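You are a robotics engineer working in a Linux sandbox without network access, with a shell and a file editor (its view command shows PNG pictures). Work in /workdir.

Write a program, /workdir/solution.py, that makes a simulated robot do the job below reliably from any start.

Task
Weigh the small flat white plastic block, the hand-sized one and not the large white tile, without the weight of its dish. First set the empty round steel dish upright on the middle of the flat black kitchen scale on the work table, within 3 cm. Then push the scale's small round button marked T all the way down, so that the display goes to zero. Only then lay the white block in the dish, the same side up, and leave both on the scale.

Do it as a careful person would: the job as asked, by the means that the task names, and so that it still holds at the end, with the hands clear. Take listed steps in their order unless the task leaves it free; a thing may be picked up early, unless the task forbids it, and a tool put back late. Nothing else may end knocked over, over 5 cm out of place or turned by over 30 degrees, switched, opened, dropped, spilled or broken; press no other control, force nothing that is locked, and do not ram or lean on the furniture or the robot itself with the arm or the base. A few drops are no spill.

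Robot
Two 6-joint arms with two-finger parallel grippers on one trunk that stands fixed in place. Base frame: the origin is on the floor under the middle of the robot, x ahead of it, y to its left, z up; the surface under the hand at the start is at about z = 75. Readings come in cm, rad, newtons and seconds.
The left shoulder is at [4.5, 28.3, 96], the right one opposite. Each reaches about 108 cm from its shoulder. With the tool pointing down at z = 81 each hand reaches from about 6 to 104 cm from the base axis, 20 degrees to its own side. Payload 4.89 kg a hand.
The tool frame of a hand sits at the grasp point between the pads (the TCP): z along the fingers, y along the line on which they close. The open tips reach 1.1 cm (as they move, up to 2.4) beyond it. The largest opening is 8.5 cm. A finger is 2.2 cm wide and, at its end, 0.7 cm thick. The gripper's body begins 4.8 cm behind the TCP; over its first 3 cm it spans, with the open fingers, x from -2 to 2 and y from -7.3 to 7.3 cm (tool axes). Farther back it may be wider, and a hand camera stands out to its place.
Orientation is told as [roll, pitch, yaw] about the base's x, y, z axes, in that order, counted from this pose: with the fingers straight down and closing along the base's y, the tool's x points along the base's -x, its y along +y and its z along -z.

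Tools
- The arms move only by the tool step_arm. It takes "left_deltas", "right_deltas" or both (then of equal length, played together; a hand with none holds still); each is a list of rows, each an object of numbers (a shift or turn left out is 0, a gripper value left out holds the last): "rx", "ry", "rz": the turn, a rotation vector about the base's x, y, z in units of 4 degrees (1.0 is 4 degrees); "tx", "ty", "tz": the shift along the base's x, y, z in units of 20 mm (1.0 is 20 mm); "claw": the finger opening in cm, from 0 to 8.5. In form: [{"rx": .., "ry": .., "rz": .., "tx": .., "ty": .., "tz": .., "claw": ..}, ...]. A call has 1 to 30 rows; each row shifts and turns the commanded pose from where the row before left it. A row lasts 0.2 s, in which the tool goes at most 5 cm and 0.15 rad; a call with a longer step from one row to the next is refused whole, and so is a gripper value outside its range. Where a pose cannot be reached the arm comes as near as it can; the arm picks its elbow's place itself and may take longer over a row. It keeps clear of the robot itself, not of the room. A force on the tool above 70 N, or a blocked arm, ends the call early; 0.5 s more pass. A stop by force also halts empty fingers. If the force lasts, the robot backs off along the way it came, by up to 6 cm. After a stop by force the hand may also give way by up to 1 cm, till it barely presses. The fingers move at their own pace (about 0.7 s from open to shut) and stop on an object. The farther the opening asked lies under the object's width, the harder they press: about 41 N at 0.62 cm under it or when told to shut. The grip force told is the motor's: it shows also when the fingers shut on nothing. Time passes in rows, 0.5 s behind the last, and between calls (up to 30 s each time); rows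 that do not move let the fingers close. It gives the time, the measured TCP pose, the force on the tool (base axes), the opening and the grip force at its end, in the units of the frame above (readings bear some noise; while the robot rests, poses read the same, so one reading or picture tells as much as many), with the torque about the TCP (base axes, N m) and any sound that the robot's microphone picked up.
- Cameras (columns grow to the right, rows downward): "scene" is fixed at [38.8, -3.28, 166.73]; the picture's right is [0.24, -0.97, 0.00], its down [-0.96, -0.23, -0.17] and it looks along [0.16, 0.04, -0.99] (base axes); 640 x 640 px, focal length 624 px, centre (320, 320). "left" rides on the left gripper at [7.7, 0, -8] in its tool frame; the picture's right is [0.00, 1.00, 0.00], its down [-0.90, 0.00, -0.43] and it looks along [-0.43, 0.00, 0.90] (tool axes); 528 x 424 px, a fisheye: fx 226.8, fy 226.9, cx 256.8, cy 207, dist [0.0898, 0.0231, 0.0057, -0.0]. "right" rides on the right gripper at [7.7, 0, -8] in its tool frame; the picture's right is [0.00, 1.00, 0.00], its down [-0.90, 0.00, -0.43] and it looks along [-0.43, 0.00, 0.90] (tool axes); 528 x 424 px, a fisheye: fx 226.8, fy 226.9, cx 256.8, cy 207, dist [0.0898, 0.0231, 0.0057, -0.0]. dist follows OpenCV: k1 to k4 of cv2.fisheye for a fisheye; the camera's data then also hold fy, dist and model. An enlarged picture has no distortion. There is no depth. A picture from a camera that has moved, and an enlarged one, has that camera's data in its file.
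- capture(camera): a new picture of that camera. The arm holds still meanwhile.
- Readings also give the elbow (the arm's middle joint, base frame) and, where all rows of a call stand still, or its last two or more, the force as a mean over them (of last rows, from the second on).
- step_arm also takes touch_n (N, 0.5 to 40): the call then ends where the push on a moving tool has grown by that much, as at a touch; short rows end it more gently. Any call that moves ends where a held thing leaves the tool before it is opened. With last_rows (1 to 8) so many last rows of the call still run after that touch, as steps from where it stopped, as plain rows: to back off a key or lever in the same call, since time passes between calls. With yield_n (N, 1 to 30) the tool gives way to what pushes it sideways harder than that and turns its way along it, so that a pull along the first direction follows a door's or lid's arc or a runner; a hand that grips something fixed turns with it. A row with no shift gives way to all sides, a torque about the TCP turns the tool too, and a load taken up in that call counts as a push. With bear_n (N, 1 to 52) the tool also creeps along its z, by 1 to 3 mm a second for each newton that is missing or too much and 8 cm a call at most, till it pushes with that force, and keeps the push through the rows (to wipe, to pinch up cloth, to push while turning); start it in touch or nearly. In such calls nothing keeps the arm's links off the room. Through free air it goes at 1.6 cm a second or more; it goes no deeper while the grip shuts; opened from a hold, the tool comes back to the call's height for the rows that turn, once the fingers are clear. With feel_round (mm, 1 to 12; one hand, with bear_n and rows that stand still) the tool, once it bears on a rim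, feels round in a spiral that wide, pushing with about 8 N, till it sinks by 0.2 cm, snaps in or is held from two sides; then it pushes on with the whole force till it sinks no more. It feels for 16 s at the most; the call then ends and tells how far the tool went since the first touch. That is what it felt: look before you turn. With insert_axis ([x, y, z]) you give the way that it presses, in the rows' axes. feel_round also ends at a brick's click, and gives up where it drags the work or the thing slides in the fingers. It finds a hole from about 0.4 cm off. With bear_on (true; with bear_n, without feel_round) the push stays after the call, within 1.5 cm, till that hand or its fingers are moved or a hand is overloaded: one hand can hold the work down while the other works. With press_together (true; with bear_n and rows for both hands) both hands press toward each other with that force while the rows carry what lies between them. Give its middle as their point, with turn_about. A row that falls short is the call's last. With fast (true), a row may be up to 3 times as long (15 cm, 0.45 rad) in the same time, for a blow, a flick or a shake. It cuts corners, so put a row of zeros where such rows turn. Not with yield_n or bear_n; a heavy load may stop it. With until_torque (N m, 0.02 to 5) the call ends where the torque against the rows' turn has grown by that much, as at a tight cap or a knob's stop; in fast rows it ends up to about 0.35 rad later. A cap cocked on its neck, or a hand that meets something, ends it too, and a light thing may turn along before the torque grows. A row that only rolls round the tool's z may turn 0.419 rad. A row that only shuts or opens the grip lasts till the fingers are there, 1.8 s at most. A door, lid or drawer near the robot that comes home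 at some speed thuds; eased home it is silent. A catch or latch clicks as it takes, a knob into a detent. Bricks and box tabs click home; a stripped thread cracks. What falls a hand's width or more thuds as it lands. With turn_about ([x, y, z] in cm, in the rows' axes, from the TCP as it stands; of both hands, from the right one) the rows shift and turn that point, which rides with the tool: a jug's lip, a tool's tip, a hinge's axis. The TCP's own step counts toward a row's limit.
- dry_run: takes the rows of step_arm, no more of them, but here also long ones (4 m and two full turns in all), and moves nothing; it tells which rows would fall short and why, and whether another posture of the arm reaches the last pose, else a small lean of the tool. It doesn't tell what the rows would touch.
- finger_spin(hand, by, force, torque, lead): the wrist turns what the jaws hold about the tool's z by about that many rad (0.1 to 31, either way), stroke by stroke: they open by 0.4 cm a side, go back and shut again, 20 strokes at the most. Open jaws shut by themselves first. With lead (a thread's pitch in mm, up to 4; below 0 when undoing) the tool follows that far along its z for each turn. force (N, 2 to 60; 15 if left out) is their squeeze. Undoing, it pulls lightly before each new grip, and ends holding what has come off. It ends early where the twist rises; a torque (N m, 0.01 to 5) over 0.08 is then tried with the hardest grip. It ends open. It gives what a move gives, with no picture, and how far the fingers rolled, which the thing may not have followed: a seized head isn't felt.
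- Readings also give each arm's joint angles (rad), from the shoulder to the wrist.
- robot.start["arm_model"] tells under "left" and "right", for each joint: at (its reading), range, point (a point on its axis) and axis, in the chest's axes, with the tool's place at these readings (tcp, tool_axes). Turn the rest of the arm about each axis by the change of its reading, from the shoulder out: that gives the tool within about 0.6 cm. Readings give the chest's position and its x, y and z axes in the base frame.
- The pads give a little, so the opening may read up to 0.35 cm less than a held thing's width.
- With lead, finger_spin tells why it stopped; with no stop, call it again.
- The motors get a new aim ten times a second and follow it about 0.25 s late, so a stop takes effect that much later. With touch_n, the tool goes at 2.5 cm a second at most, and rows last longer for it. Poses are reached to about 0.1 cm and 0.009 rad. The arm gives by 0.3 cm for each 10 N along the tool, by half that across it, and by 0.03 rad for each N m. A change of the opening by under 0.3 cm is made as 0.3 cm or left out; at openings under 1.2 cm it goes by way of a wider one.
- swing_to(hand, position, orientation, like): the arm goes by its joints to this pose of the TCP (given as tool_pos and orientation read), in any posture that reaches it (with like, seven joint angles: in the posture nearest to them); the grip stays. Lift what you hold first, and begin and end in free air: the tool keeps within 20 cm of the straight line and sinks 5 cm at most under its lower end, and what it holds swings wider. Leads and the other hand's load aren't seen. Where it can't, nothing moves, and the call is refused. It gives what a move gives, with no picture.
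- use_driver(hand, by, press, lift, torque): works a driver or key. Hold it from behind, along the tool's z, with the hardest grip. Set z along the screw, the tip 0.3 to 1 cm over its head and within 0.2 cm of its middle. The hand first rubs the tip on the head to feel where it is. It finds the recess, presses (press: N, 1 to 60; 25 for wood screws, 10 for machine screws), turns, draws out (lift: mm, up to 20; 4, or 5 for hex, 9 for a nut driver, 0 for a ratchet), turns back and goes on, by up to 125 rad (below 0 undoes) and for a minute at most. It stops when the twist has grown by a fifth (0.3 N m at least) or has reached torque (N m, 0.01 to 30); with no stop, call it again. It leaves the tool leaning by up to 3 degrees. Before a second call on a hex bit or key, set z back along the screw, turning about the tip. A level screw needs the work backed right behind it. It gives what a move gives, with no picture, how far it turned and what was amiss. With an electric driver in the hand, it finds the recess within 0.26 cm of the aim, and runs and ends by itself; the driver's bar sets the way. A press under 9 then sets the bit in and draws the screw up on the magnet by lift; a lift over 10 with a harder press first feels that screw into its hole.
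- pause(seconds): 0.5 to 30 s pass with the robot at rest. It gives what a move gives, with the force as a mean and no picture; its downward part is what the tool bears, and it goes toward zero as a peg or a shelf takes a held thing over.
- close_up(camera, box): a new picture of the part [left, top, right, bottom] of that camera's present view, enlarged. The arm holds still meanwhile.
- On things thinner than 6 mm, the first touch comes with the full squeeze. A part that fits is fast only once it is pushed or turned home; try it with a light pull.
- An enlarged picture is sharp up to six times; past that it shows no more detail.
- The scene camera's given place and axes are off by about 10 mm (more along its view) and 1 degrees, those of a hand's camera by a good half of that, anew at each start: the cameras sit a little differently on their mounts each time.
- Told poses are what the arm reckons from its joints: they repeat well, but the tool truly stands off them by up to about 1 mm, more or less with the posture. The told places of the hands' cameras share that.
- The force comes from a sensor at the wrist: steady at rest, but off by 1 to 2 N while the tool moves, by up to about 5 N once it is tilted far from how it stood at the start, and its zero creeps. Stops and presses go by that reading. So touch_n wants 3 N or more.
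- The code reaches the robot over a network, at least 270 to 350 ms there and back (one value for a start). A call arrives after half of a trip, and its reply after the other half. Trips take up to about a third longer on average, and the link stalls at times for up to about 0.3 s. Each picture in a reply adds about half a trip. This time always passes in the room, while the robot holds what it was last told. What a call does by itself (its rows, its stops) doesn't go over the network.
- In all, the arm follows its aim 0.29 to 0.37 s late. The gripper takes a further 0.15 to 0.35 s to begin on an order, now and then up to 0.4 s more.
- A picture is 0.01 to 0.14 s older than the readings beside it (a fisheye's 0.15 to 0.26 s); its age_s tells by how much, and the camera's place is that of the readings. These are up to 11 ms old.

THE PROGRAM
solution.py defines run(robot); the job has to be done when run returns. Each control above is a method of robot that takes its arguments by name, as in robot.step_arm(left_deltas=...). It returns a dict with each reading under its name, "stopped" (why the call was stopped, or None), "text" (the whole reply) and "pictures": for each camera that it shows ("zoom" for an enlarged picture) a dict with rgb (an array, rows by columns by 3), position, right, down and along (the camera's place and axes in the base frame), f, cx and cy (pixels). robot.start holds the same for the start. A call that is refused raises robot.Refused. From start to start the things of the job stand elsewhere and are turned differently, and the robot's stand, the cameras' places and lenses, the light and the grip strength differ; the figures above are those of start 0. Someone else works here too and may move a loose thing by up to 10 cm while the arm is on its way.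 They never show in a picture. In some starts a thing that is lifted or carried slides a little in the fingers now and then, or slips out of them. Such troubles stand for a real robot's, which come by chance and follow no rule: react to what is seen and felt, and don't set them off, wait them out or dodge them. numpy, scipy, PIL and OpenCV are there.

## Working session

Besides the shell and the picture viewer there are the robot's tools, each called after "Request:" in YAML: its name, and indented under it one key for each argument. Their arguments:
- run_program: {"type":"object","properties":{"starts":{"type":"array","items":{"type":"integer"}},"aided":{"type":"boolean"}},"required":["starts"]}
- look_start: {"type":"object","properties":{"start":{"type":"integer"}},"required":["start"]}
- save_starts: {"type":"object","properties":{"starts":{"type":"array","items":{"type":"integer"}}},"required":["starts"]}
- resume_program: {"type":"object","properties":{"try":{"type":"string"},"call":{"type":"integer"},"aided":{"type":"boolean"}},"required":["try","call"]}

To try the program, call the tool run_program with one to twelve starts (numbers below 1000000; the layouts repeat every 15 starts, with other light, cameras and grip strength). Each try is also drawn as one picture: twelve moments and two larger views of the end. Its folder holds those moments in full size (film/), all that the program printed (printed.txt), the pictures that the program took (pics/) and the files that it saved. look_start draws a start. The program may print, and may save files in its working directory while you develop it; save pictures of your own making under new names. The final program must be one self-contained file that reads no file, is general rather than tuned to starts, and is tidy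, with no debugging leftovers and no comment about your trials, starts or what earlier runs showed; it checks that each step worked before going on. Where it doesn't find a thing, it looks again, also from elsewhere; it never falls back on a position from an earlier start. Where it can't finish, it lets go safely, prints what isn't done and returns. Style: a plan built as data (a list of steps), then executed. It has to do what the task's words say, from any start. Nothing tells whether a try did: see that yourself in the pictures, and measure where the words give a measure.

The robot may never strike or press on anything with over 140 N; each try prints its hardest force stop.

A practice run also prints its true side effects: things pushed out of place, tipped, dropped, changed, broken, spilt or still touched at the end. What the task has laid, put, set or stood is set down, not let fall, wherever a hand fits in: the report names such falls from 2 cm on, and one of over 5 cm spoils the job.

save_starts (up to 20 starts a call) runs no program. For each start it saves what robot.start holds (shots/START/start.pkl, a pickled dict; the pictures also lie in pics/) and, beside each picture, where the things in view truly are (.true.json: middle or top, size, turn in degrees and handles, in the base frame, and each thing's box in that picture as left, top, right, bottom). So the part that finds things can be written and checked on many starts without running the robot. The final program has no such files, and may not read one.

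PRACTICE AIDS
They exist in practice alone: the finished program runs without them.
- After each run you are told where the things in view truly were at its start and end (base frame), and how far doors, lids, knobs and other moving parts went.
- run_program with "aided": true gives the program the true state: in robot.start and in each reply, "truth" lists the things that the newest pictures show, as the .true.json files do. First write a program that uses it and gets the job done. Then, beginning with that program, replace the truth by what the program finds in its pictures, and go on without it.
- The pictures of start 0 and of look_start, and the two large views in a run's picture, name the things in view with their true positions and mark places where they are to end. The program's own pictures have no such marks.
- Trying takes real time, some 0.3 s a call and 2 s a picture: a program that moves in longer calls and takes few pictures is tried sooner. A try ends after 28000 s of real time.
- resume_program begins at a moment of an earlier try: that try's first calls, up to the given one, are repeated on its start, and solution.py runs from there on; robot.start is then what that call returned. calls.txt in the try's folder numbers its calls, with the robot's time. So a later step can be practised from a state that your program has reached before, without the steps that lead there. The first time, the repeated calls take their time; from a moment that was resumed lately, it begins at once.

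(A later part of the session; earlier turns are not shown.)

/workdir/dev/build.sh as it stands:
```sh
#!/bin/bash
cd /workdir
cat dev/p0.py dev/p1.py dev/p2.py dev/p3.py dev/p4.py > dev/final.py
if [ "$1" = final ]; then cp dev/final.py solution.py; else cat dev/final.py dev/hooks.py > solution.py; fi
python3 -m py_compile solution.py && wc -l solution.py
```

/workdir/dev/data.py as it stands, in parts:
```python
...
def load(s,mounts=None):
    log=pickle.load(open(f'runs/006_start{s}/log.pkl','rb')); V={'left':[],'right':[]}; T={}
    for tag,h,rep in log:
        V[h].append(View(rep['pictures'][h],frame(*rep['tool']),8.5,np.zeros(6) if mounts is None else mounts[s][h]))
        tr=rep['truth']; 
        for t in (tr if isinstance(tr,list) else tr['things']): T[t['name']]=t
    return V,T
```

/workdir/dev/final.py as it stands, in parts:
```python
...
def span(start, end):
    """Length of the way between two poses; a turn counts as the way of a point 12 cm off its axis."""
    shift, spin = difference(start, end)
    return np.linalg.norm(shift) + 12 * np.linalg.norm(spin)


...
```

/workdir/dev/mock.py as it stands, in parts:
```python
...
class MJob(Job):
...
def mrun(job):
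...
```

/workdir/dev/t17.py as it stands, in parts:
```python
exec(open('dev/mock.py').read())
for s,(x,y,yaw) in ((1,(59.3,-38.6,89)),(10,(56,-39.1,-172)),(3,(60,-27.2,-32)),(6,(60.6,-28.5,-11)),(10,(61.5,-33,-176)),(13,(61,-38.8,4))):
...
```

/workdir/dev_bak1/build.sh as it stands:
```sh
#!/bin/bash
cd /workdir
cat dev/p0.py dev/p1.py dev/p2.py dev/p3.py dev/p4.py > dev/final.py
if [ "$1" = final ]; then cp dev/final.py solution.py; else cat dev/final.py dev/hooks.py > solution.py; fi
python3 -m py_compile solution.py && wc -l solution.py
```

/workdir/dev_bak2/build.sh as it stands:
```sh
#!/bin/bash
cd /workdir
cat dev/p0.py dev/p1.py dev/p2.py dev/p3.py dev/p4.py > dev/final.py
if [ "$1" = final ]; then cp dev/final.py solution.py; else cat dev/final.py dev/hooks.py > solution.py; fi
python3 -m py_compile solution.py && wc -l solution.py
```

Request:
run_program:
  starts: [61,65,72,76,77,80]
  aided: true

```text
start 61: the program ran to its end; ended at 240 s after 106 calls; force stops 0; side effects: none; picture: runs/014_start61/film.png
truly, at the start (base frame, cm): steel parts dish middle [65.5, 5.0, 77.1], turned -90.0 degrees; kitchen scale pan top [72.8, 24.0, 76.8], turned -90.0 degrees; kitchen scale tare button middle [62.4, 18.5, 76.9], slid to -0.0 (shut 0.0, open 0.2); white plastic block middle [61.3, -22.9, 75.7], turned 91.0 degrees; dish top [65.5, 5.0, 76.4], turned -90.0 degrees; laptop tray middle [78.2, -13.8, 98.5], turned to -0.0 degrees (shut 0.0, open 40.0); lens locker door middle [70.6, -13.3, 82.7], turned to 0.0 degrees (shut 0.0, open 100.0); tray side clamp middle [74.1, 6.5, 97.6], slid to 0.0 (shut 0.0, open 6.4); kitchen scale middle [71.0, 24.0, 75.9], turned -90.0 degrees; tray side clamp middle [74.0, -34.1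, 97.6], slid to 0.0 (shut 0.0, open 6.4); aluminium lens locker middle [77.2, -14.6, 83.1], turned -90.0 degrees; steel test disc middle [66.4, -29.6, 75.1], turned -70.0 degrees; stop screw middle [63.7, -37.8, 77.9], turned -90.0 degrees; round metal plug middle [80.9, -32.0, 75.8], turned -86.0 degrees; coiled motor lead middle [89.2, -27.3, 77.3], turned -90.0 degrees
truly, at the end (base frame, cm): steel parts dish middle [72.4, 23.8, 78.9], turned -82.0 degrees; kitchen scale pan top [72.8, 24.0, 76.8], turned -90.0 degrees; kitchen scale tare button middle [62.4, 18.4, 76.9], slid to -0.0 (shut 0.0, open 0.2); white plastic block middle [72.4, 24.1, 79.7], turned 82.0 degrees; dish top [72.4, 23.8, 78.2], turned -82.0 degrees; tray side clamp middle [74.1, 6.5, 97.6], slid to 0.0 (shut 0.0, open 6.4); kitchen scale middle [71.0, 24.0, 75.9], turned -90.0 degrees
truly, parts that move: kitchen scale tare button slides from 0 (shut) to 2 (open) mm: -0 at the start, -0 to 2 on the way, -0 at the end; laptop tray turns from 0 (shut) to 40 (open) degrees: -0 at the start, -0 to -0 on the way, -0 at the end; lens locker door turns from 0 (shut) to 100 (open) degrees: 0 at the start, 0 to 0 on the way, 0 at the end; tray side clamp slides from 0 (shut) to 64 (open) mm: 0 at the start, 0 to 0 on the way, 0 at the end; laptop lid turns from 0 (shut) to 120 (open) degrees: 106 at the start, 106 to 106 on the way, 106 at the end; next design key slides from 0 (shut) to 2 (open) mm: -0 at the start, -0 to -0 on the way, -0 at the end; mark key slides from 0 (shut) to 2 (open) mm: -0 at the start, -0 to -0 on the way, -0 at the end; frame key slides from 0 (shut) to 2 (open) mm: -0 at the start, -0 to -0 on the way, -0 at the end
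While trying to set the dish on the middle of the scale: the arm was stopped: emulated slip.
Done: the block lies in the dish on the tared scale.

start 65: the program ran to its end; ended at 228 s after 107 calls; force stops 0; side effects: none; picture: runs/014_start65/film.png
truly, at the start (base frame, cm): steel parts dish middle [60.5, 0.0, 77.1], turned -90.0 degrees; kitchen scale pan top [67.8, 19.0, 76.8], turned -90.0 degrees; kitchen scale tare button middle [57.4, 13.5, 76.9], slid to -0.0 (shut 0.0, open 0.2); white plastic block middle [56.6, -16.2, 75.7], turned 87.0 degrees; dish top [60.5, 0.0, 76.4], turned -90.0 degrees; laptop tray middle [73.2, -18.8, 98.5], turned to -0.0 degrees (shut 0.0, open 40.0); tray side clamp middle [69.1, 1.5, 97.6], slid to 0.0 (shut 0.0, open 6.4); lens locker door middle [65.6, -18.3, 82.7], turned to 0.0 degrees (shut 0.0, open 100.0); tray side clamp middle [69.0, -39.1, 97.6], slid to 0.0 (shut 0.0, open 6.4); aluminium lens locker middle [72.2, -19.6, 83.1], turned -90.0 degrees; kitchen scale middle [66.0, 19.0, 75.9], turned -90.0 degrees; steel test disc middle [61.4, -34.6, 75.1], turned -70.0 degrees; stop screw middle [58.7, -42.8, 77.9], turned -90.0 degrees; round metal plug middle [75.9, -37.0, 75.8], turned -86.0 degrees
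truly, at the end (base frame, cm): steel parts dish middle [67.2, 18.8, 78.9], turned -89.0 degrees; kitchen scale pan top [67.8, 19.0, 76.8], turned -90.0 degrees; kitchen scale tare button middle [57.4, 13.5, 76.9], slid to -0.0 (shut 0.0, open 0.2); white plastic block middle [67.1, 19.1, 79.7], turned 78.0 degrees; dish top [67.2, 18.8, 78.2], turned -89.0 degrees; tray side clamp middle [69.1, 1.5, 97.6], slid to 0.0 (shut 0.0, open 6.4); kitchen scale middle [66.0, 19.0, 75.9], turned -90.0 degrees; tray side clamp middle [69.0, -39.1, 97.6], slid to 0.0 (shut 0.0, open 6.4); stop screw middle [58.7, -42.8, 77.9], turned -90.0 degrees
truly, parts that move: kitchen scale tare button slides from 0 (shut) to 2 (open) mm: -0 at the start, -0 to 2 on the way, -0 at the end; laptop tray turns from 0 (shut) to 40 (open) degrees: -0 at the start, -0 to -0 on the way, -0 at the end; tray side clamp slides from 0 (shut) to 64 (open) mm: 0 at the start, 0 to 0 on the way, 0 at the end; lens locker door turns from 0 (shut) to 100 (open) degrees: 0 at the start, 0 to 0 on the way, 0 at the end; laptop lid turns from 0 (shut) to 120 (open) degrees: 106 at the start, 106 to 106 on the way, 106 at the end; next design key slides from 0 (shut) to 2 (open) mm: -0 at the start, -0 to -0 on the way, -0 at the end; mark key slides from 0 (shut) to 2 (open) mm: -0 at the start, -0 to -0 on the way, -0 at the end; frame key slides from 0 (shut) to 2 (open) mm: -0 at the start, -0 to -0 on the way, -0 at the end
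While trying to set the dish on the middle of the scale: the arm was stopped: emulated slip.
Done: the block lies in the dish on the tared scale.

start 72: the program ran to its end; ended at 344 s after 157 calls; force stops 0; side effects: none; picture: runs/014_start72/film.png
truly, at the start (base frame, cm): steel parts dish middle [60.7, -0.9, 77.1], turned -4.0 degrees; kitchen scale pan top [67.8, 19.0, 76.8], turned -90.0 degrees; kitchen scale tare button middle [57.4, 13.5, 76.9], slid to -0.0 (shut 0.0, open 0.2); white plastic block middle [57.1, -26.7, 75.7], turned -94.0 degrees; dish top [60.7, -0.9, 76.4], turned -4.0 degrees; tray side clamp middle [69.1, 1.5, 97.6], slid to 0.0 (shut 0.0, open 6.4); laptop tray middle [73.2, -18.8, 98.5], turned to -0.0 degrees (shut 0.0, open 40.0); tray side clamp middle [69.1, -39.1, 97.6], slid to 0.0 (shut 0.0, open 6.4); lens locker door middle [65.6, -18.3, 82.7], turned to 0.0 degrees (shut 0.0, open 100.0); kitchen scale middle [66.0, 19.0, 75.9], turned -90.0 degrees; steel test disc middle [61.4, -34.6, 75.1], turned -70.0 degrees; stop screw middle [58.8, -42.7, 77.9], turned -90.0 degrees; aluminium lens locker middle [72.2, -19.5, 83.1], turned -90.0 degrees; motor lead middle [75.6, -32.2, 75.6]; round metal plug middle [75.9, -37.0, 75.8], turned -86.0 degrees; coiled motor lead middle [84.2, -32.2, 77.3], turned -90.0 degrees
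truly, at the end (base frame, cm): steel parts dish middle [67.6, 19.0, 78.9], turned 4.0 degrees; kitchen scale pan top [67.8, 19.0, 76.8], turned -90.0 degrees; kitchen scale tare button middle [57.4, 13.5, 76.9], slid to -0.0 (shut 0.0, open 0.2); white plastic block middle [67.7, 18.6, 79.7], turned -88.0 degrees; dish top [67.6, 19.0, 78.2], turned 4.0 degrees; tray side clamp middle [69.1, 1.5, 97.6], slid to 0.0 (shut 0.0, open 6.4); kitchen scale middle [66.0, 19.0, 75.9], turned -90.0 degrees; tray side clamp middle [69.1, -39.1, 97.6], slid to 0.0 (shut 0.0, open 6.4); stop screw middle [58.8, -42.7, 77.9], turned -90.0 degrees
truly, parts that move: kitchen scale tare button slides from 0 (shut) to 2 (open) mm: -0 at the start, -0 to 2 on the way, -0 at the end; tray side clamp slides from 0 (shut) to 64 (open) mm: 0 at the start, 0 to 0 on the way, 0 at the end; laptop tray turns from 0 (shut) to 40 (open) degrees: -0 at the start, -0 to -0 on the way, -0 at the end; lens locker door turns from 0 (shut) to 100 (open) degrees: 0 at the start, 0 to 0 on the way, 0 at the end; laptop lid turns from 0 (shut) to 120 (open) degrees: 106 at the start, 106 to 106 on the way, 106 at the end; next design key slides from 0 (shut) to 2 (open) mm: -0 at the start, -0 to -0 on the way, -0 at the end; mark key slides from 0 (shut) to 2 (open) mm: -0 at the start, -0 to -0 on the way, -0 at the end; frame key slides from 0 (shut) to 2 (open) mm: -0 at the start, -0 to -0 on the way, -0 at the end
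While trying to set the dish on the middle of the scale: the arm was stopped: emulated slip.
While trying to set the dish on the middle of the scale: the dish did not come down as it should.
While trying to lay the block in the dish: the arm was stopped: stopped in row 6 (left hand): the held thing left the tool; the commanded pose is now the measured one.
Done: the block lies in the dish on the tared scale.

start 76: the program ran to its end; ended at 2928 s after 1393 calls; force stops 0; side effects: none; picture: runs/014_start76/film.png
truly, at the start (base frame, cm): steel parts dish middle [65.5, 5.0, 77.1], turned -90.0 degrees; kitchen scale pan top [72.8, 24.0, 76.8], turned -90.0 degrees; kitchen scale tare button middle [62.4, 18.5, 76.9], slid to -0.0 (shut 0.0, open 0.2); white plastic block middle [61.3, -22.9, 75.7], turned 91.0 degrees; dish top [65.5, 5.0, 76.4], turned -90.0 degrees; laptop tray middle [78.2, -13.8, 98.5], turned to -0.0 degrees (shut 0.0, open 40.0); tray side clamp middle [74.0, -34.1, 97.6], slid to 0.0 (shut 0.0, open 6.4); lens locker door middle [70.6, -13.3, 82.7], turned to 0.0 degrees (shut 0.0, open 100.0); kitchen scale middle [71.0, 24.0, 75.9], turned -90.0 degrees; aluminium lens locker middle [77.2, -14.6, 83.1], turned -90.0 degrees; tray side clamp middle [74.1, 6.5, 97.6], slid to 0.0 (shut 0.0, open 6.4); steel test disc middle [66.4, -29.6, 75.1], turned -70.0 degrees; stop screw middle [63.7, -37.8, 77.9], turned -90.0 degrees; steel tag middle [87.7, 50.1, 75.5], turned -73.0 degrees; laptop middle [97.0, 27.5, 75.9], turned -90.0 degrees; white backing tile middle [74.2, -49.4, 78.0], turned -90.0 degrees
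truly, at the end (base frame, cm): steel parts dish middle [66.3, 18.6, 79.0], turned -84.0 degrees; kitchen scale pan top [72.8, 24.0, 76.8], turned -90.0 degrees; white plastic block middle [61.3, -22.9, 75.7], turned 91.0 degrees; dish top [66.3, 18.6, 78.3], turned -84.0 degrees; tray side clamp middle [74.1, 6.5, 97.6], slid to 0.0 (shut 0.0, open 6.4); kitchen scale middle [71.0, 24.0, 75.9], turned -90.0 degrees
truly, parts that move: kitchen scale tare button slides from 0 (shut) to 2 (open) mm: -0 at the start, -0 to 1.1 on the way, 1.1 at the end; laptop tray turns from 0 (shut) to 40 (open) degrees: -0 at the start, -0 to -0 on the way, -0 at the end; tray side clamp slides from 0 (shut) to 64 (open) mm: 0 at the start, 0 to 0 on the way, 0 at the end; lens locker door turns from 0 (shut) to 100 (open) degrees: 0 at the start, 0 to 0 on the way, 0 at the end; next design key slides from 0 (shut) to 2 (open) mm: -0 at the start, -0 to -0 on the way, -0 at the end; mark key slides from 0 (shut) to 2 (open) mm: -0 at the start, -0 to -0 on the way, -0 at the end; laptop lid turns from 0 (shut) to 120 (open) degrees: 106 at the start, 106 to 106 on the way, 106 at the end; frame key slides from 0 (shut) to 2 (open) mm: -0 at the start, -0 to -0 on the way, -0 at the end
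While trying to set the dish on the middle of the scale: the arm was stopped: emulated slip.
While trying to look again at what has moved: lost sight of the scale.
While trying to look again at what has moved: lost sight of the scale.
While trying to look again at what has moved: lost sight of the scale.
While trying to look again at what has moved: lost sight of the scale.
While trying to look again at what has moved: lost sight of the scale.
While trying to look again at what has moved: lost sight of the scale.
While trying to look again at what has moved: lost sight of the scale.
While trying to look again at what has moved: lost sight of the scale.
While trying to look again at what has moved: lost sight of the scale.
While trying to look again at what has moved: lost sight of the scale.
While trying to look again at what has moved: lost sight of the scale.
While trying to look again at what has moved: lost sight of the scale.
While trying to look again at what has moved: lost sight of the scale.
While trying to look again at what has moved: lost sight of the scale.
While trying to look again at what has moved: lost sight of the scale.
While trying to look again at what has moved: lost sight of the scale.
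While trying to look again at what has moved: lost sight of the scale.
While trying to look again at what has moved: lost sight of the scale.
While trying to look again at what has moved: lost sight of the scale.
While trying to look again at what has moved: lost sight of the scale.
Not done: look again at what has moved; set the dish on the middle of the scale; push T so that the display shows zero; slide the block to where the fingers fit round it; lay the block in the dish; take the hand clear and see that all still holds

start 77: the program ran to its end; ended at 278 s after 123 calls; force stops 0; side effects: none; picture: runs/014_start77/film.png
truly, at the start (base frame, cm): steel parts dish middle [70.7, -0.3, 77.1], turned 83.0 degrees; kitchen scale pan top [72.8, 19.0, 76.8], turned -90.0 degrees; kitchen scale tare button middle [62.4, 13.5, 76.9], slid to -0.0 (shut 0.0, open 0.2); white plastic block middle [63.1, -23.2, 75.7], turned -90.0 degrees; dish top [70.7, -0.3, 76.4], turned 83.0 degrees; laptop tray middle [78.2, -18.8, 98.5], turned to -0.0 degrees (shut 0.0, open 40.0); tray side clamp middle [74.0, -39.1, 97.6], slid to 0.0 (shut 0.0, open 6.4); lens locker door middle [70.6, -18.3, 82.7], turned to 0.0 degrees (shut 0.0, open 100.0); aluminium lens locker middle [77.2, -19.6, 83.1], turned -90.0 degrees; tray side clamp middle [74.1, 1.5, 97.6], slid to 0.0 (shut 0.0, open 6.4); steel test disc middle [66.4, -34.6, 75.1], turned -70.0 degrees; kitchen scale middle [71.0, 19.0, 75.9], turned -90.0 degrees; stop screw middle [63.7, -42.8, 77.9], turned -90.0 degrees; white backing tile middle [74.2, -54.4, 78.0], turned -90.0 degrees; steel tag middle [87.7, 45.1, 75.5], turned -73.0 degrees; coiled data lead middle [103.7, -27.1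, 77.2], turned -90.0 degrees
truly, at the end (base frame, cm): steel parts dish middle [72.3, 18.9, 78.9], turned 97.0 degrees; kitchen scale pan top [72.9, 18.9, 76.8], turned -90.0 degrees; kitchen scale tare button middle [62.4, 13.5, 76.9], slid to -0.0 (shut 0.0, open 0.2); white plastic block middle [72.3, 18.7, 79.8], turned -99.0 degrees; dish top [72.3, 18.9, 78.2], turned 97.0 degrees; tray side clamp middle [74.1, 1.5, 97.6], slid to 0.0 (shut 0.0, open 6.4); kitchen scale middle [71.1, 19.0, 75.9], turned -90.0 degrees
truly, parts that move: kitchen scale tare button slides from 0 (shut) to 2 (open) mm: -0 at the start, -0 to 2 on the way, -0 at the end; laptop tray turns from 0 (shut) to 40 (open) degrees: -0 at the start, -0 to -0 on the way, -0 at the end; tray side clamp slides from 0 (shut) to 64 (open) mm: 0 at the start, 0 to 0 on the way, 0 at the end; lens locker door turns from 0 (shut) to 100 (open) degrees: 0 at the start, 0 to 0 on the way, 0 at the end; laptop lid turns from 0 (shut) to 120 (open) degrees: 106 at the start, 106 to 106 on the way, 106 at the end; stop key slides from 0 (shut) to 2 (open) mm: -0 at the start, -0 to -0 on the way, -0 at the end; next design key slides from 0 (shut) to 2 (open) mm: -0 at the start, -0 to -0 on the way, -0 at the end; mark key slides from 0 (shut) to 2 (open) mm: -0 at the start, -0 to -0 on the way, -0 at the end
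While trying to set the dish on the middle of the scale: the arm was stopped: emulated slip.
While trying to set the dish on the middle of the scale: the arm was stopped: stopped in row 10 (left hand): the held thing left the tool; the commanded pose is now the measured one.
Done: the block lies in the dish on the tared scale.

start 80: the program ran to its end; ended at 265 s after 124 calls; force stops 0; side effects: none; picture: runs/014_start80/film.png
truly, at the start (base frame, cm): steel parts dish middle [60.5, 0.0, 77.1], turned -90.0 degrees; kitchen scale pan top [67.8, 19.0, 76.8], turned -90.0 degrees; kitchen scale tare button middle [57.4, 13.5, 76.9], slid to -0.0 (shut 0.0, open 0.2); white plastic block middle [56.6, -16.2, 75.7], turned 87.0 degrees; dish top [60.5, 0.0, 76.4], turned -90.0 degrees; laptop tray middle [73.2, -18.8, 98.5], turned to -0.0 degrees (shut 0.0, open 40.0); lens locker door middle [65.6, -18.3, 82.7], turned to 0.0 degrees (shut 0.0, open 100.0); tray side clamp middle [69.1, 1.5, 97.6], slid to 0.0 (shut 0.0, open 6.4); aluminium lens locker middle [72.2, -19.6, 83.1], turned -90.0 degrees; tray side clamp middle [69.0, -39.1, 97.6], slid to 0.0 (shut 0.0, open 6.4); kitchen scale middle [66.0, 19.0, 75.9], turned -90.0 degrees; steel test disc middle [61.4, -34.6, 75.1], turned -70.0 degrees; coiled motor lead middle [84.2, -32.3, 77.3], turned -90.0 degrees; stop screw middle [58.7, -42.8, 77.9], turned -90.0 degrees; steel tag middle [82.7, 45.1, 75.5], turned -73.0 degrees; coiled data lead middle [98.7, -27.1, 77.2], turned -90.0 degrees
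truly, at the end (base frame, cm): steel parts dish middle [67.4, 18.9, 78.9], turned -85.0 degrees; kitchen scale pan top [67.8, 19.0, 76.8], turned -90.0 degrees; kitchen scale tare button middle [57.4, 13.5, 76.9], slid to -0.0 (shut 0.0, open 0.2); white plastic block middle [67.2, 19.1, 79.8], turned 87.0 degrees; dish top [67.4, 18.9, 78.2], turned -85.0 degrees; tray side clamp middle [69.1, 1.5, 97.6], slid to 0.0 (shut 0.0, open 6.4); kitchen scale middle [66.0, 19.0, 75.9], turned -90.0 degrees; tray side clamp middle [69.0, -39.1, 97.6], slid to 0.0 (shut 0.0, open 6.4); stop screw middle [58.7, -42.8, 77.9], turned -90.0 degrees
truly, parts that move: kitchen scale tare button slides from 0 (shut) to 2 (open) mm: -0 at the start, -0 to 2 on the way, -0 at the end; laptop tray turns from 0 (shut) to 40 (open) degrees: -0 at the start, -0 to -0 on the way, -0 at the end; lens locker door turns from 0 (shut) to 100 (open) degrees: 0 at the start, 0 to 0 on the way, 0 at the end; tray side clamp slides from 0 (shut) to 64 (open) mm: 0 at the start, 0 to 0 on the way, 0 at the end; next design key slides from 0 (shut) to 2 (open) mm: -0 at the start, -0 to -0 on the way, -0 at the end; mark key slides from 0 (shut) to 2 (open) mm: -0 at the start, -0 to -0 on the way, -0 at the end; laptop lid turns from 0 (shut) to 120 (open) degrees: 106 at the start, 106 to 106 on the way, 106 at the end; frame key slides from 0 (shut) to 2 (open) mm: -0 at the start, -0 to -0 on the way, -0 at the end
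While trying to set the dish on the middle of the scale: the arm was stopped: emulated slip.
While trying to lay the block in the dish: the arm was stopped: stopped in row 4 (left hand): the held thing left the tool; the commanded pose is now the measured one.
Done: the block lies in the dish on the tared scale.
```

```bash
cd /workdir && dev/build.sh && for s in 72 77 80; do echo "=== $s"; grep -v '^          fit' runs/014_start$s/dev.txt | grep -E -B7 -A12 "held thing|did not come down" | cut -c1-170; done
```

```text
1237 solution.py
=== 72
   #52 t116 l 12   [58.44, 6.18, 82.77] [ 18.  -8. -32.] F [-1.1, 0.1, -3.4] w 0.29 
   #53 t119 l 8   [63.45, 13.09, 82.84] [ 18.  -8. -32.] F [-1.2, -0.4, -2.8] w 0.29 
   #54 picture
      LOAD dish [68.85 18.89 79.13] y-3 t15.9 sups 0.54 0.69 slid [ 1.5 -0.1  0.5] [ -7. -15.  -3.] ERR [0.73 0.15 0.95] tilt 3
      fit scale 1 [65.77 19.02 75.  ] y0 t0.0 sup 0.95 ERR [-0.23  0.02  0.  ] tilt 0
   #55 t123 l 12   [63.06, 12.71, 82.85] [ 15.   7. -32.] F [-0.3, 0.0, -1.8] w 0.29 
   #56 t125 l 18 {'touch_n': 4.0}  [63.02, 12.69, 82.7] [ 16.   7. -31.] F [0.1, 0.5, -1.6] w 0.29 stopped in row 4 (left hand): the force on the tool changed by as much 
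SETBACK the dish did not come down as it should
   #57 t127 l 5   [58.04, 12.68, 82.72] [ 16.   7. -32.] F [0.9, 0.0, -1.7] w 0.29 
   #58 t130 l 13   [51.52, -0.87, 84.6] [ 16.   7. -29.] F [-0.8, 0.5, -1.7] w 0.29 
   #59 t133 l 8   [56.65, -7.85, 81.7] [ 16.   7. -28.] F [-1.2, 0.1, -1.8] w 0.29 
   #60 t135 l 14 {'touch_n': 4.0}  [56.62, -7.86, 80.8] [ 16.   7. -28.] F [0.5, -0.4, -1.1] w 0.29 stopped in row 6 (left hand): the force on the tool changed by as much
   #61 t137 l 4  3.0 [56.61, -7.86, 80.82] [ 16.   7. -28.] F [0.1, -1.1, 0.9] w 3.0 
   #62 t140 l 6   [56.51, -8.82, 84.03] [ 16.   7. -28.] F [-0.3, 1.2, 0.6] w 3.0 
STEP look again at what has moved
   #63 t142 l 8   [57.35, -0.42, 91.61] [ -0. -24. -15.] F [-0.9, -0.3, 0.5] w 3.0 
   #64 t145 l 4  8.5 [57.34, -0.44, 91.61] [ -0. -24. -15.] F [-1.0, 0.1, 0.6] w 8.48 
   #65 picture
   #66 t148 l 5   [57.3, -1.83, 91.65] [  0. -24.  10.] F [-1.4, 0.5, 1.2] w 8.52 
   #67 picture
--
      fit block 1 [ 56.79 -26.65  75.  ] y-97 t0.0 sup 0.99 ERR [-0.31  0.05 -0.  ] tilt 0 dyaw -0.5
   #107 t236 l 7 {'touch_n': 6.0}  [56.32, -26.6, 77.34] [ -0. -10.  -7.] F [-1.2, 0.9, 1.3] w 8.03 
   #108 t238 l 4  5.0 [56.32, -26.6, 77.34] [ -0. -10.  -7.] F [-1.5, 1.4, 2.0] w 6.12 
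   #109 t240 l 4   [56.33, -26.59, 79.26] [ -0. -10.  -7.] F [-0.7, 1.0, 0.0] w 6.12 
   #110 picture
      LOAD block [ 56.84 -26.65  76.86] y-97 t0.8 sups 0.99 0.99 slid [ 0.  -0.  -0.1] [ 1. -0. -0.] ERR [-0.26  0.04 -0.04] tilt 0 dyaw 0.4
   #111 t243 l 6   [56.34, -19.56, 79.33] [ -0. -10.  -7.] F [-1.3, 0.1, -0.4] w 6.12 
   #112 t245 l 28   [56.37, -16.62, 80.02] [ -0. -10.  -7.] F [-1.5, 0.3, 0.0] w 5.04 stopped in row 6 (left hand): the held thing left the tool; the commanded pose is no
SETBACK the arm was stopped: stopped in row 6 (left hand): the held thing left the tool; the commanded pose is now the measured one
   #113 t247 l 4  7.4 [56.37, -16.61, 80.05] [ -0. -10.  -7.] F [-1.6, 0.3, 0.5] w 7.44 
   #114 t249 l 5   [55.81, -16.53, 83.3] [ -0. -10.  -7.] F [-0.6, 0.3, 0.3] w 7.44 
STEP look again at what has moved
   #115 t251 l 4   [55.77, -9.55, 86.32] [ -0. -10.  -7.] F [-0.2, 0.8, 0.3] w 7.44 
   #116 t254 l 11   [59.78, 10.27, 91.78] [ -0.  -0. -35.] F [-1.2, 0.3, 0.6] w 7.44 
   #117 t257 l 7   [69.79, 17.26, 91.72] [  0.   0. -35.] F [-1.0, 0.6, 0.3] w 7.44 
   #118 t259 l 4  8.5 [69.78, 17.25, 91.74] [  0.   0. -35.] F [-1.3, 0.3, -0.1] w 8.52 
   #119 picture
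   #120 t263 l 13   [69.97, 20.36, 91.82] [ 0. -0. 30.] F [0.1, 0.3, 0.6] w 8.52 
   #121 picture
      FIND dish [67.32 18.94 76.8 ] y-0 t0.0 ERR [-0.18  0.04 -0.  ] tilt 0
      FIND scale [65.79 18.99 75.  ] y0 t0.0 ERR [-0.21 -0.01  0.  ] tilt 0
=== 77
      fit dish 1 [71.34  0.34 75.  ] y0 t0.0 sup 0.73 ERR [-0.06  0.44 -0.  ] tilt 0
   #49 t115 l 1   [64.26, 5.46, 82.24] [  22.  -34. -118.] F [-1.5, -1.4, 0.9] w 2.96 
   #50 t118 l 9 {'touch_n': 6.0}  [64.62, 2.89, 78.96] [  22.  -34. -118.] F [-1.6, -0.1, 1.7] w 2.96 
   #51 t120 l 4  0.0 [64.69, 2.85, 79.06] [  22.  -34. -118.] F [-1.2, -1.9, 5.0] w 0.56 
   #52 t123 l 7   [64.65, 2.86, 82.53] [  21.  -34. -118.] F [-1.4, -0.9, -1.6] w 0.52 
   #53 picture
      LOAD dish [71.34  0.48 78.14] y0 t1.0 sups 0.75 0.75 slid [ 0.1  0.1 -0.3] [-0.  0.  0.] ERR [ 0.08  0.19 -0.16] tilt 2
   #54 t126 l 16   [65.26, 13.89, 82.78] [  22.  -34. -118.] F [-1.6, -1.1, 1.4] w 0.0 stopped in row 10 (left hand): the held thing left the tool; the commanded pose is 
SETBACK the arm was stopped: stopped in row 10 (left hand): the held thing left the tool; the commanded pose is now the measured one
   #55 t129 l 4  3.0 [65.27, 13.91, 82.78] [  22.  -34. -118.] F [-1.8, -1.5, 1.3] w 3.0 
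   #56 t131 l 7   [64.88, 16.62, 86.03] [  22.  -34. -118.] F [-1.4, -1.1, 1.0] w 3.0 
STEP look again at what has moved
   #57 t135 l 16   [71.84, 11.55, 93.8] [  0. -12. -35.] F [-0.4, 0.5, -0.3] w 3.0 
   #58 t138 l 4  8.5 [71.85, 11.55, 93.8] [  0. -12. -35.] F [-0.2, 0.3, -0.2] w 8.52 
   #59 picture
   #60 t141 l 6   [68.72, 12.13, 93.42] [  0. -24. -10.] F [0.2, 1.1, 0.3] w 8.52 
   #61 picture
      FIND dish [71.8   5.31 75.  ] y-0 t0.0 ERR [ 0.2  0.2 -0.4] tilt 5
      FIND scale [70.93 19.24 75.  ] y-0 t0.0 ERR [-0.17  0.24  0.  ] tilt 0
STEP set the dish on the middle of the scale
   #62 t144 l 4  3.0 [68.72, 12.12, 93.41] [  0. -24. -10.] F [0.1, 1.3, 0.3] w 2.96 
=== 80
   #75 t162 l 11   [55.81, -9.06, 87.51] [  0. -10.  -6.] F [-0.3, 0.0, 0.5] w 8.02 
   #76 t163 l 5   [55.87, -16.09, 80.47] [ -0. -10.  -6.] F [0.0, -0.2, 0.5] w 8.02 
   #77 picture
      fit block 1 [ 56.55 -16.1   75.  ] y84 t0.0 sup 0.99 ERR [-0.05  0.1  -0.  ] tilt 0 dyaw 0.1
      fit block 1 [ 56.55 -16.1   75.  ] y84 t0.0 sup 0.99 ERR [-0.05  0.1  -0.  ] tilt 0 dyaw 0.1
   #78 t166 l 7 {'touch_n': 6.0}  [56.39, -16.01, 77.24] [ -0. -10.  -6.] F [-0.3, -0.6, 0.9] w 8.02 
   #79 t169 l 4  5.0 [56.41, -16.1, 77.27] [ -0. -10.  -6.] F [-0.7, -0.4, 1.0] w 6.12 
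   #80 t170 l 4   [56.4, -16.1, 79.27] [ -0. -10.  -6.] F [0.0, -0.5, -0.1] w 5.03 stopped in row 4 (left hand): the held thing left the tool; the commanded pose is now t
SETBACK the arm was stopped: stopped in row 4 (left hand): the held thing left the tool; the commanded pose is now the measured one
   #81 t172 l 4  7.4 [56.41, -16.1, 79.27] [ -0. -10.  -6.] F [-0.2, -0.5, 0.0] w 7.45 
   #82 t174 l 5   [55.85, -15.97, 82.51] [ -0. -10.  -6.] F [-0.4, -0.6, 0.0] w 7.45 
STEP look again at what has moved
   #83 t176 l 5   [55.81, -8.97, 89.58] [ -0. -10.  -6.] F [-0.1, -0.7, 0.2] w 7.45 
   #84 t179 l 10   [59.79, 10.23, 91.78] [ -0.  -0. -35.] F [-0.1, -0.5, 0.1] w 7.45 
   #85 t182 l 7   [69.79, 17.36, 91.7] [  0.   0. -35.] F [-0.8, -0.2, 0.1] w 7.45 
   #86 t184 l 4  8.5 [69.78, 17.35, 91.79] [  0.   0. -35.] F [-0.8, -0.2, 0.0] w 8.53 
   #87 picture
   #88 t188 l 13   [69.92, 20.47, 91.74] [ 0.  0. 30.] F [-0.3, -0.5, 0.1] w 8.53 
   #89 picture
      FIND dish [67.3  19.01 76.8 ] y-0 t0.0 ERR [0.   0.11 0.  ] tilt 0
      FIND scale [65.95 19.12 75.  ] y-0 t0.0 ERR [-0.05  0.12  0.  ] tilt 0
```

```bash
cd /workdir && sed -n '/DROP/,$p' runs/014_start76/dev.txt | head -60 | cut -c1-150
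```

```text
DROP {'done': True, 'name': 'dish', 'left': 9.373792947421503} [66.26 18.96 79.62] y1 t1.8
   #29 t71 l 4  8.5 [63.02, 12.65, 84.1] [ 20.  -7. -33.] F [-1.1, 0.3, 1.3] w 8.52 
   #30 t74 l 4  0.0 [63.01, 12.65, 84.1] [ 20.  -7. -33.] F [-0.4, 0.6, 1.0] w 0.0 
SETBACK the arm was stopped: emulated slip
   #31 t76 l 4  3.0 [63.01, 12.65, 84.1] [ 20.  -7. -33.] F [-1.0, 0.2, 0.9] w 3.0 
   #32 t78 l 6   [62.04, 11.9, 87.32] [ 20.  -7. -33.] F [0.2, 0.9, 0.8] w 3.0 
STEP look again at what has moved
   #33 t80 l 6   [68.68, 17.2, 94.72] [  0.  -0. -35.] F [0.4, 0.1, -0.1] w 3.0 
   #34 t83 l 4  8.5 [68.69, 17.2, 94.72] [  0.  -0. -35.] F [-0.1, -0.2, -0.1] w 8.52 
   #35 picture
   #36 t87 l 13   [68.9, 20.43, 94.72] [-0. -0. 30.] F [-0.5, -0.1, -0.2] w 8.52 
   #37 picture
          fit dish 2 [66.15 18.72 76.83] y-0 t5.8 sup 0.88 ERR [ 0.06  0.16 -0.08] tilt 1
          fit dish 2 [66.21 18.72 76.75] y-0 t6.5 sup 0.88 ERR [ 0.15  0.15 -0.16] tilt 1
          fit dish 2 [66.22 18.72 76.73] y-0 t6.3 sup 0.87 ERR [ 0.14  0.16 -0.19] tilt 1
          fit dish 2 [65.19 20.37 75.06] y1 t7.5 sup 0.49 ERR [-0.97  1.53 -1.86] tilt 1
          fit dish 2 [65.15 20.63 75.82] y1 t13.2 sup 0.49 ERR [-0.9   1.61 -1.13] tilt 1
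          fit dish 2 [66.18 18.74 76.8 ] y-0 t0.0 sup 0.89 ERR [-0.12  0.14 -0.1 ] tilt 1
      FIND dish [66.18 18.74 76.8 ] y-0 t0.0 ERR [-0.12  0.14 -0.1 ] tilt 1
          fit scale 2 [70.87 24.13 75.  ] y180 t0.0 sup 0.45 ERR [-0.13  0.13  0.  ] tilt 0
          fit scale 2 [69.91 17.75 75.  ] y-8 t0.0 sup 0.27 ERR [-1.09 -6.25  0.  ] tilt 0
          fit scale 2 [69.94 19.36 75.  ] y5 t0.0 sup 0.24 ERR [-1.06 -4.64 -0.  ] tilt 0
          fit scale 2 [67.82 20.32 75.  ] y113 t0.0 sup 0.29 ERR [-3.18 -3.68 -0.  ] tilt 0
      FIND scale None 
   #38 t90 l 5   [72.8, 26.45, 89.95] [ 0.  0. 50.] F [0.5, -0.2, -0.1] w 8.52 
   #39 picture
   #40 t94 l 13   [73.73, 23.35, 90.05] [  0.  -0. -15.] F [0.2, 0.2, -0.2] w 8.52 
   #41 picture
          fit scale 2 [70.89 24.09 75.  ] y-0 t0.0 sup 0.51 ERR [-0.11  0.09  0.  ] tilt 0
          fit scale 2 [69.46 25.76 75.  ] y40 t0.0 sup 0.25 ERR [-1.54  1.76 -0.  ] tilt 0
          fit scale 2 [67.87 17.4  75.  ] y87 t0.0 sup 0.22 ERR [-3.13 -6.6  -0.  ] tilt 0
          fit scale 2 [69.28 17.59 75.  ] y-22 t0.0 sup 0.21 ERR [-1.72 -6.41  0.  ] tilt 0
      FIND scale None 
   #42 t100 l 17   [44.01, 22.05, 101.98] [  0. -20.  -0.] F [-0.1, -0.2, 1.4] w 8.52 
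   #43 picture
   #44 t103 l 9   [45.04, 5.93, 94.99] [ -0. -25. -35.] F [0.2, -1.3, 0.7] w 8.52 
   #45 picture
   #46 t106 l 9   [45.04, -11.98, 95.95] [  0. -30.   0.] F [-0.1, -1.0, 1.2] w 8.52 
   #47 picture
   #48 t109 l 9   [44.95, -21.95, 92.07] [  0. -20.  45.] F [-1.4, 1.6, 1.0] w 8.52 
   #49 picture
          fit scale 6 [70.83 24.11 75.  ] y-0 t0.0 sup 0.57 ERR [-0.17  0.11  0.  ] tilt 0
          fit scale 6 [ 69.14 -42.56  75.  ] y-1 t0.0 sup 0.51 ERR [ -1.86 -66.56  -0.  ] tilt 0
          fit scale 6 [ 66.38 -43.81  75.  ] y-92 t0.0 sup 0.42 ERR [ -4.62 -67.81  -0.  ] tilt 0
          fit scale 6 [70.85 25.65 75.  ] y-0 t0.0 sup 0.36 ERR [-0.15  1.65 -0.  ] tilt 0
      FIND scale None 
   #50 t116 l 22   [63.81, 17.64, 89.93] [-0. -0. 10.] F [-0.7, -0.4, -0.3] w 8.52 
   #51 t119 l 7   [73.77, 24.68, 89.97] [-0.  0. 10.] F [-0.2, -0.5, -0.7] w 8.52 
   #52 picture
   #53 t123 l 13   [72.64, 21.63, 90.02] [  0.  -0. -55.] F [-0.3, -0.2, -1.2] w 8.52 
   #54 picture
          fit scale 2 [70.91 24.11 75.  ] y-0 t0.0 sup 0.54 ERR [-0.09  0.11  0.  ] tilt 0
          fit scale 2 [68.75 19.06 75.  ] y92 t0.0 sup 0.25 ERR [-2.25 -4.94  0.  ] tilt 0
          fit scale 2 [70.56 25.12 75.  ] y31 t0.0 sup 0.23 ERR [-0.44  1.12 -0.  ] tilt 0
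          fit scale 2 [65.7  17.98 75.  ] y102 t0.0 sup 0.21 ERR [-5.3  -6.02  0.  ] tilt 0
      FIND scale None 
   #55 t125 l 4   [73.21, 22.45, 89.94] [  0.  -0. -35.] F [-0.6, 0.0, -0.5] w 8.52 
   #56 picture
   #57 t130 l 13   [73.49, 25.59, 90.03] [-0.  0. 30.] F [-0.4, -0.3, -0.6] w 8.52 
   #58 picture
```

```bash
cd /workdir && cat > dev/t18.py <<'EOF'
exec(open('dev/mock.py').read())
for s in range(15):
    j=MJob(s); ok=mrun(j); o=np.r_[j.at['scale'][:2,3]-[66,14],75]
    for n in ('dish','block'):
        P=[(b@load.in_hand)[:3,3]-o for a,b,op,load,tr in j.trail if load and load.name==n and span(a,b)>0.1]
        print(s,n,*[p.round(0).astype(int) for p in P[:(9 if n=='dish' else -7)]])
EOF
OMP_NUM_THREADS=1 python3 dev/t18.py; python3 dev/lv.py 014_start72 51 54; grep -n -A17 "#54 picture" runs/014_start72/dev.txt | cut -c1-140
```

```text
0 dish [62 -7  4] [62 14  4] [68 14  4] [68 14  2]
0 block [ 57 -25   2] [ 57 -18   2] [57  7 10] [67 14  7]
1 dish [60 -5  4] [62 14  4] [68 14  4] [68 14  2]
1 block [ 56 -33   2] [ 51 -26   5] [57  7 10] [67 14  7]
2 dish [66 -5  4] [68 14  4] [68 14  2]
2 block [ 58 -28   2] [ 53 -21   2] [63  7 10] [68 14  7]
3 dish [60 -5  4] [62 14  4] [68 14  4] [68 14  2]
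3 block [ 56 -23   2] [58  7 10] [68 14  7]
4 dish [66 -5  4] [68 14  4] [68 14  2]
4 block [ 58 -28   2] [ 53 -21   2] [63  7 10] [68 14  7]
5 dish [61 -5  4] [62 14  4] [68 14  4] [68 14  2]
5 block [ 57 -21   2] [57  7 10] [67 14  7]
6 dish [64 -6  4] [64  1  4] [68 14  4] [68 14  2]
6 block [ 56 -26   2] [58  7 10] [68 14  7]
7 dish [64 -5  4] [68 14  4] [68 14  2]
7 block [ 57 -25   2] [ 52 -18   5] [63  7 10] [68 14  7]
8 dish [72 -5  4] [68 14  4] [68 14  2]
8 block [ 58 -28   2] [ 53 -21   2] [63  7 10] [68 14  7]
9 dish [68 -6  4] [68 14  4] [68 14  2]
9 block [ 56 -25   2] [58  7 10] [68 14  7]
10 dish [62 -5  4] [62  2  4] [68 14  4] [68 14  2]
10 block [ 56 -31   2] [ 56 -24   2] [57  7 10] [67 14  7]
11 dish [60 -5  4] [62 14  4] [68 14  4] [68 14  2]
11 block [ 57 -27   2] [ 52 -20   5] [63  7 10] [68 14  7]
12 dish [61 -6  4] [62 14  4] [68 14  4] [68 14  2]
12 block [ 57 -32   2] [ 57 -25   2] [58  7 10] [68 14  7]
13 dish [63 -6  4] [63  1  4] [68 14  4] [68 14  2]
13 block [ 56 -32   2] [ 56 -25   2] [58  7 10] [68 14  7]
14 dish [63 -6  4] [68 14  4] [68 14  2]
14 block [ 56 -23   2] [57  7 10] [67 14  7]
148:   #54 picture
149-          fit dish 1 [67.67 19.13 78.45] y-0 t2.8 sup 0.54 ERR [-0.03  0.13  0.35] tilt 3
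150-          fit dish 1 [67.88 18.62 78.85] y-0 t8.0 sup 0.57 ERR [ 0.05 -0.21  0.73] tilt 3
151-          fit dish 1 [68.14 18.79 79.03] y-2 t9.8 sup 0.66 ERR [ 0.21 -0.07  0.9 ] tilt 3
152-          fit dish 1 [66.88 20.21 78.21] y-3 t7.6 sup 0.56 ERR [-0.59  0.97  0.09] tilt 3
153-          fit dish 1 [69.22 18.53 79.33] y-4 t20.5 sup 0.55 ERR [ 0.99 -0.1   1.09] tilt 3
154-          fit dish 1 [65.77 19.97 79.05] y12 t21.4 sup 0.42 ERR [-1.12  0.69  0.8 ] tilt 3
155-          fit dish 1 [67.85 19.4  78.82] y-1 t6.0 sup 0.55 ERR [0.05 0.33 0.71] tilt 3
156-          fit dish 1 [68.28 18.4  79.16] y-4 t12.4 sup 0.59 ERR [ 0.31 -0.35  1.01] tilt 3
157-          fit dish 1 [67.18 18.65 78.75] y2 t12.6 sup 0.43 ERR [-0.04 -0.61  0.6 ] tilt 3
158-          fit dish 1 [69.49 18.28 79.47] y-4 t23.5 sup 0.53 ERR [ 1.18 -0.29  1.19] tilt 3
159-          fit dish 1 [65.45 19.36 79.87] y9 t18.5 sup 0.57 ERR [-1.55  0.07  1.66] tilt 3
160-          fit dish 1 [66.99 20.29 78.12] y0 t7.6 sup 0.56 ERR [-0.49  1.04  0.  ] tilt 3
161-          fit dish 1 [68.11 18.93 78.79] y-2 t8.1 sup 0.65 ERR [0.23 0.03 0.67] tilt 3
162-          fit dish 1 [66.47 20.34 78.43] y-3 t9.6 sup 0.49 ERR [-0.94  1.04  0.3 ] tilt 3
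163-          fit dish 1 [68.85 18.89 79.13] y-3 t15.9 sup 0.69 ERR [0.73 0.15 0.95] tilt 3
164-          fit dish 1 [64.38 21.22 78.9 ] y2 t20.5 sup 0.38 ERR [-2.64  1.77  0.66] tilt 3
165-      LOAD dish [68.85 18.89 79.13] y-3 t15.9 sups 0.54 0.69 slid [ 1.5 -0.1  0.5] [ -7. -15.  -3.] ERR [0.73 0.15 0.95] tilt 3
```

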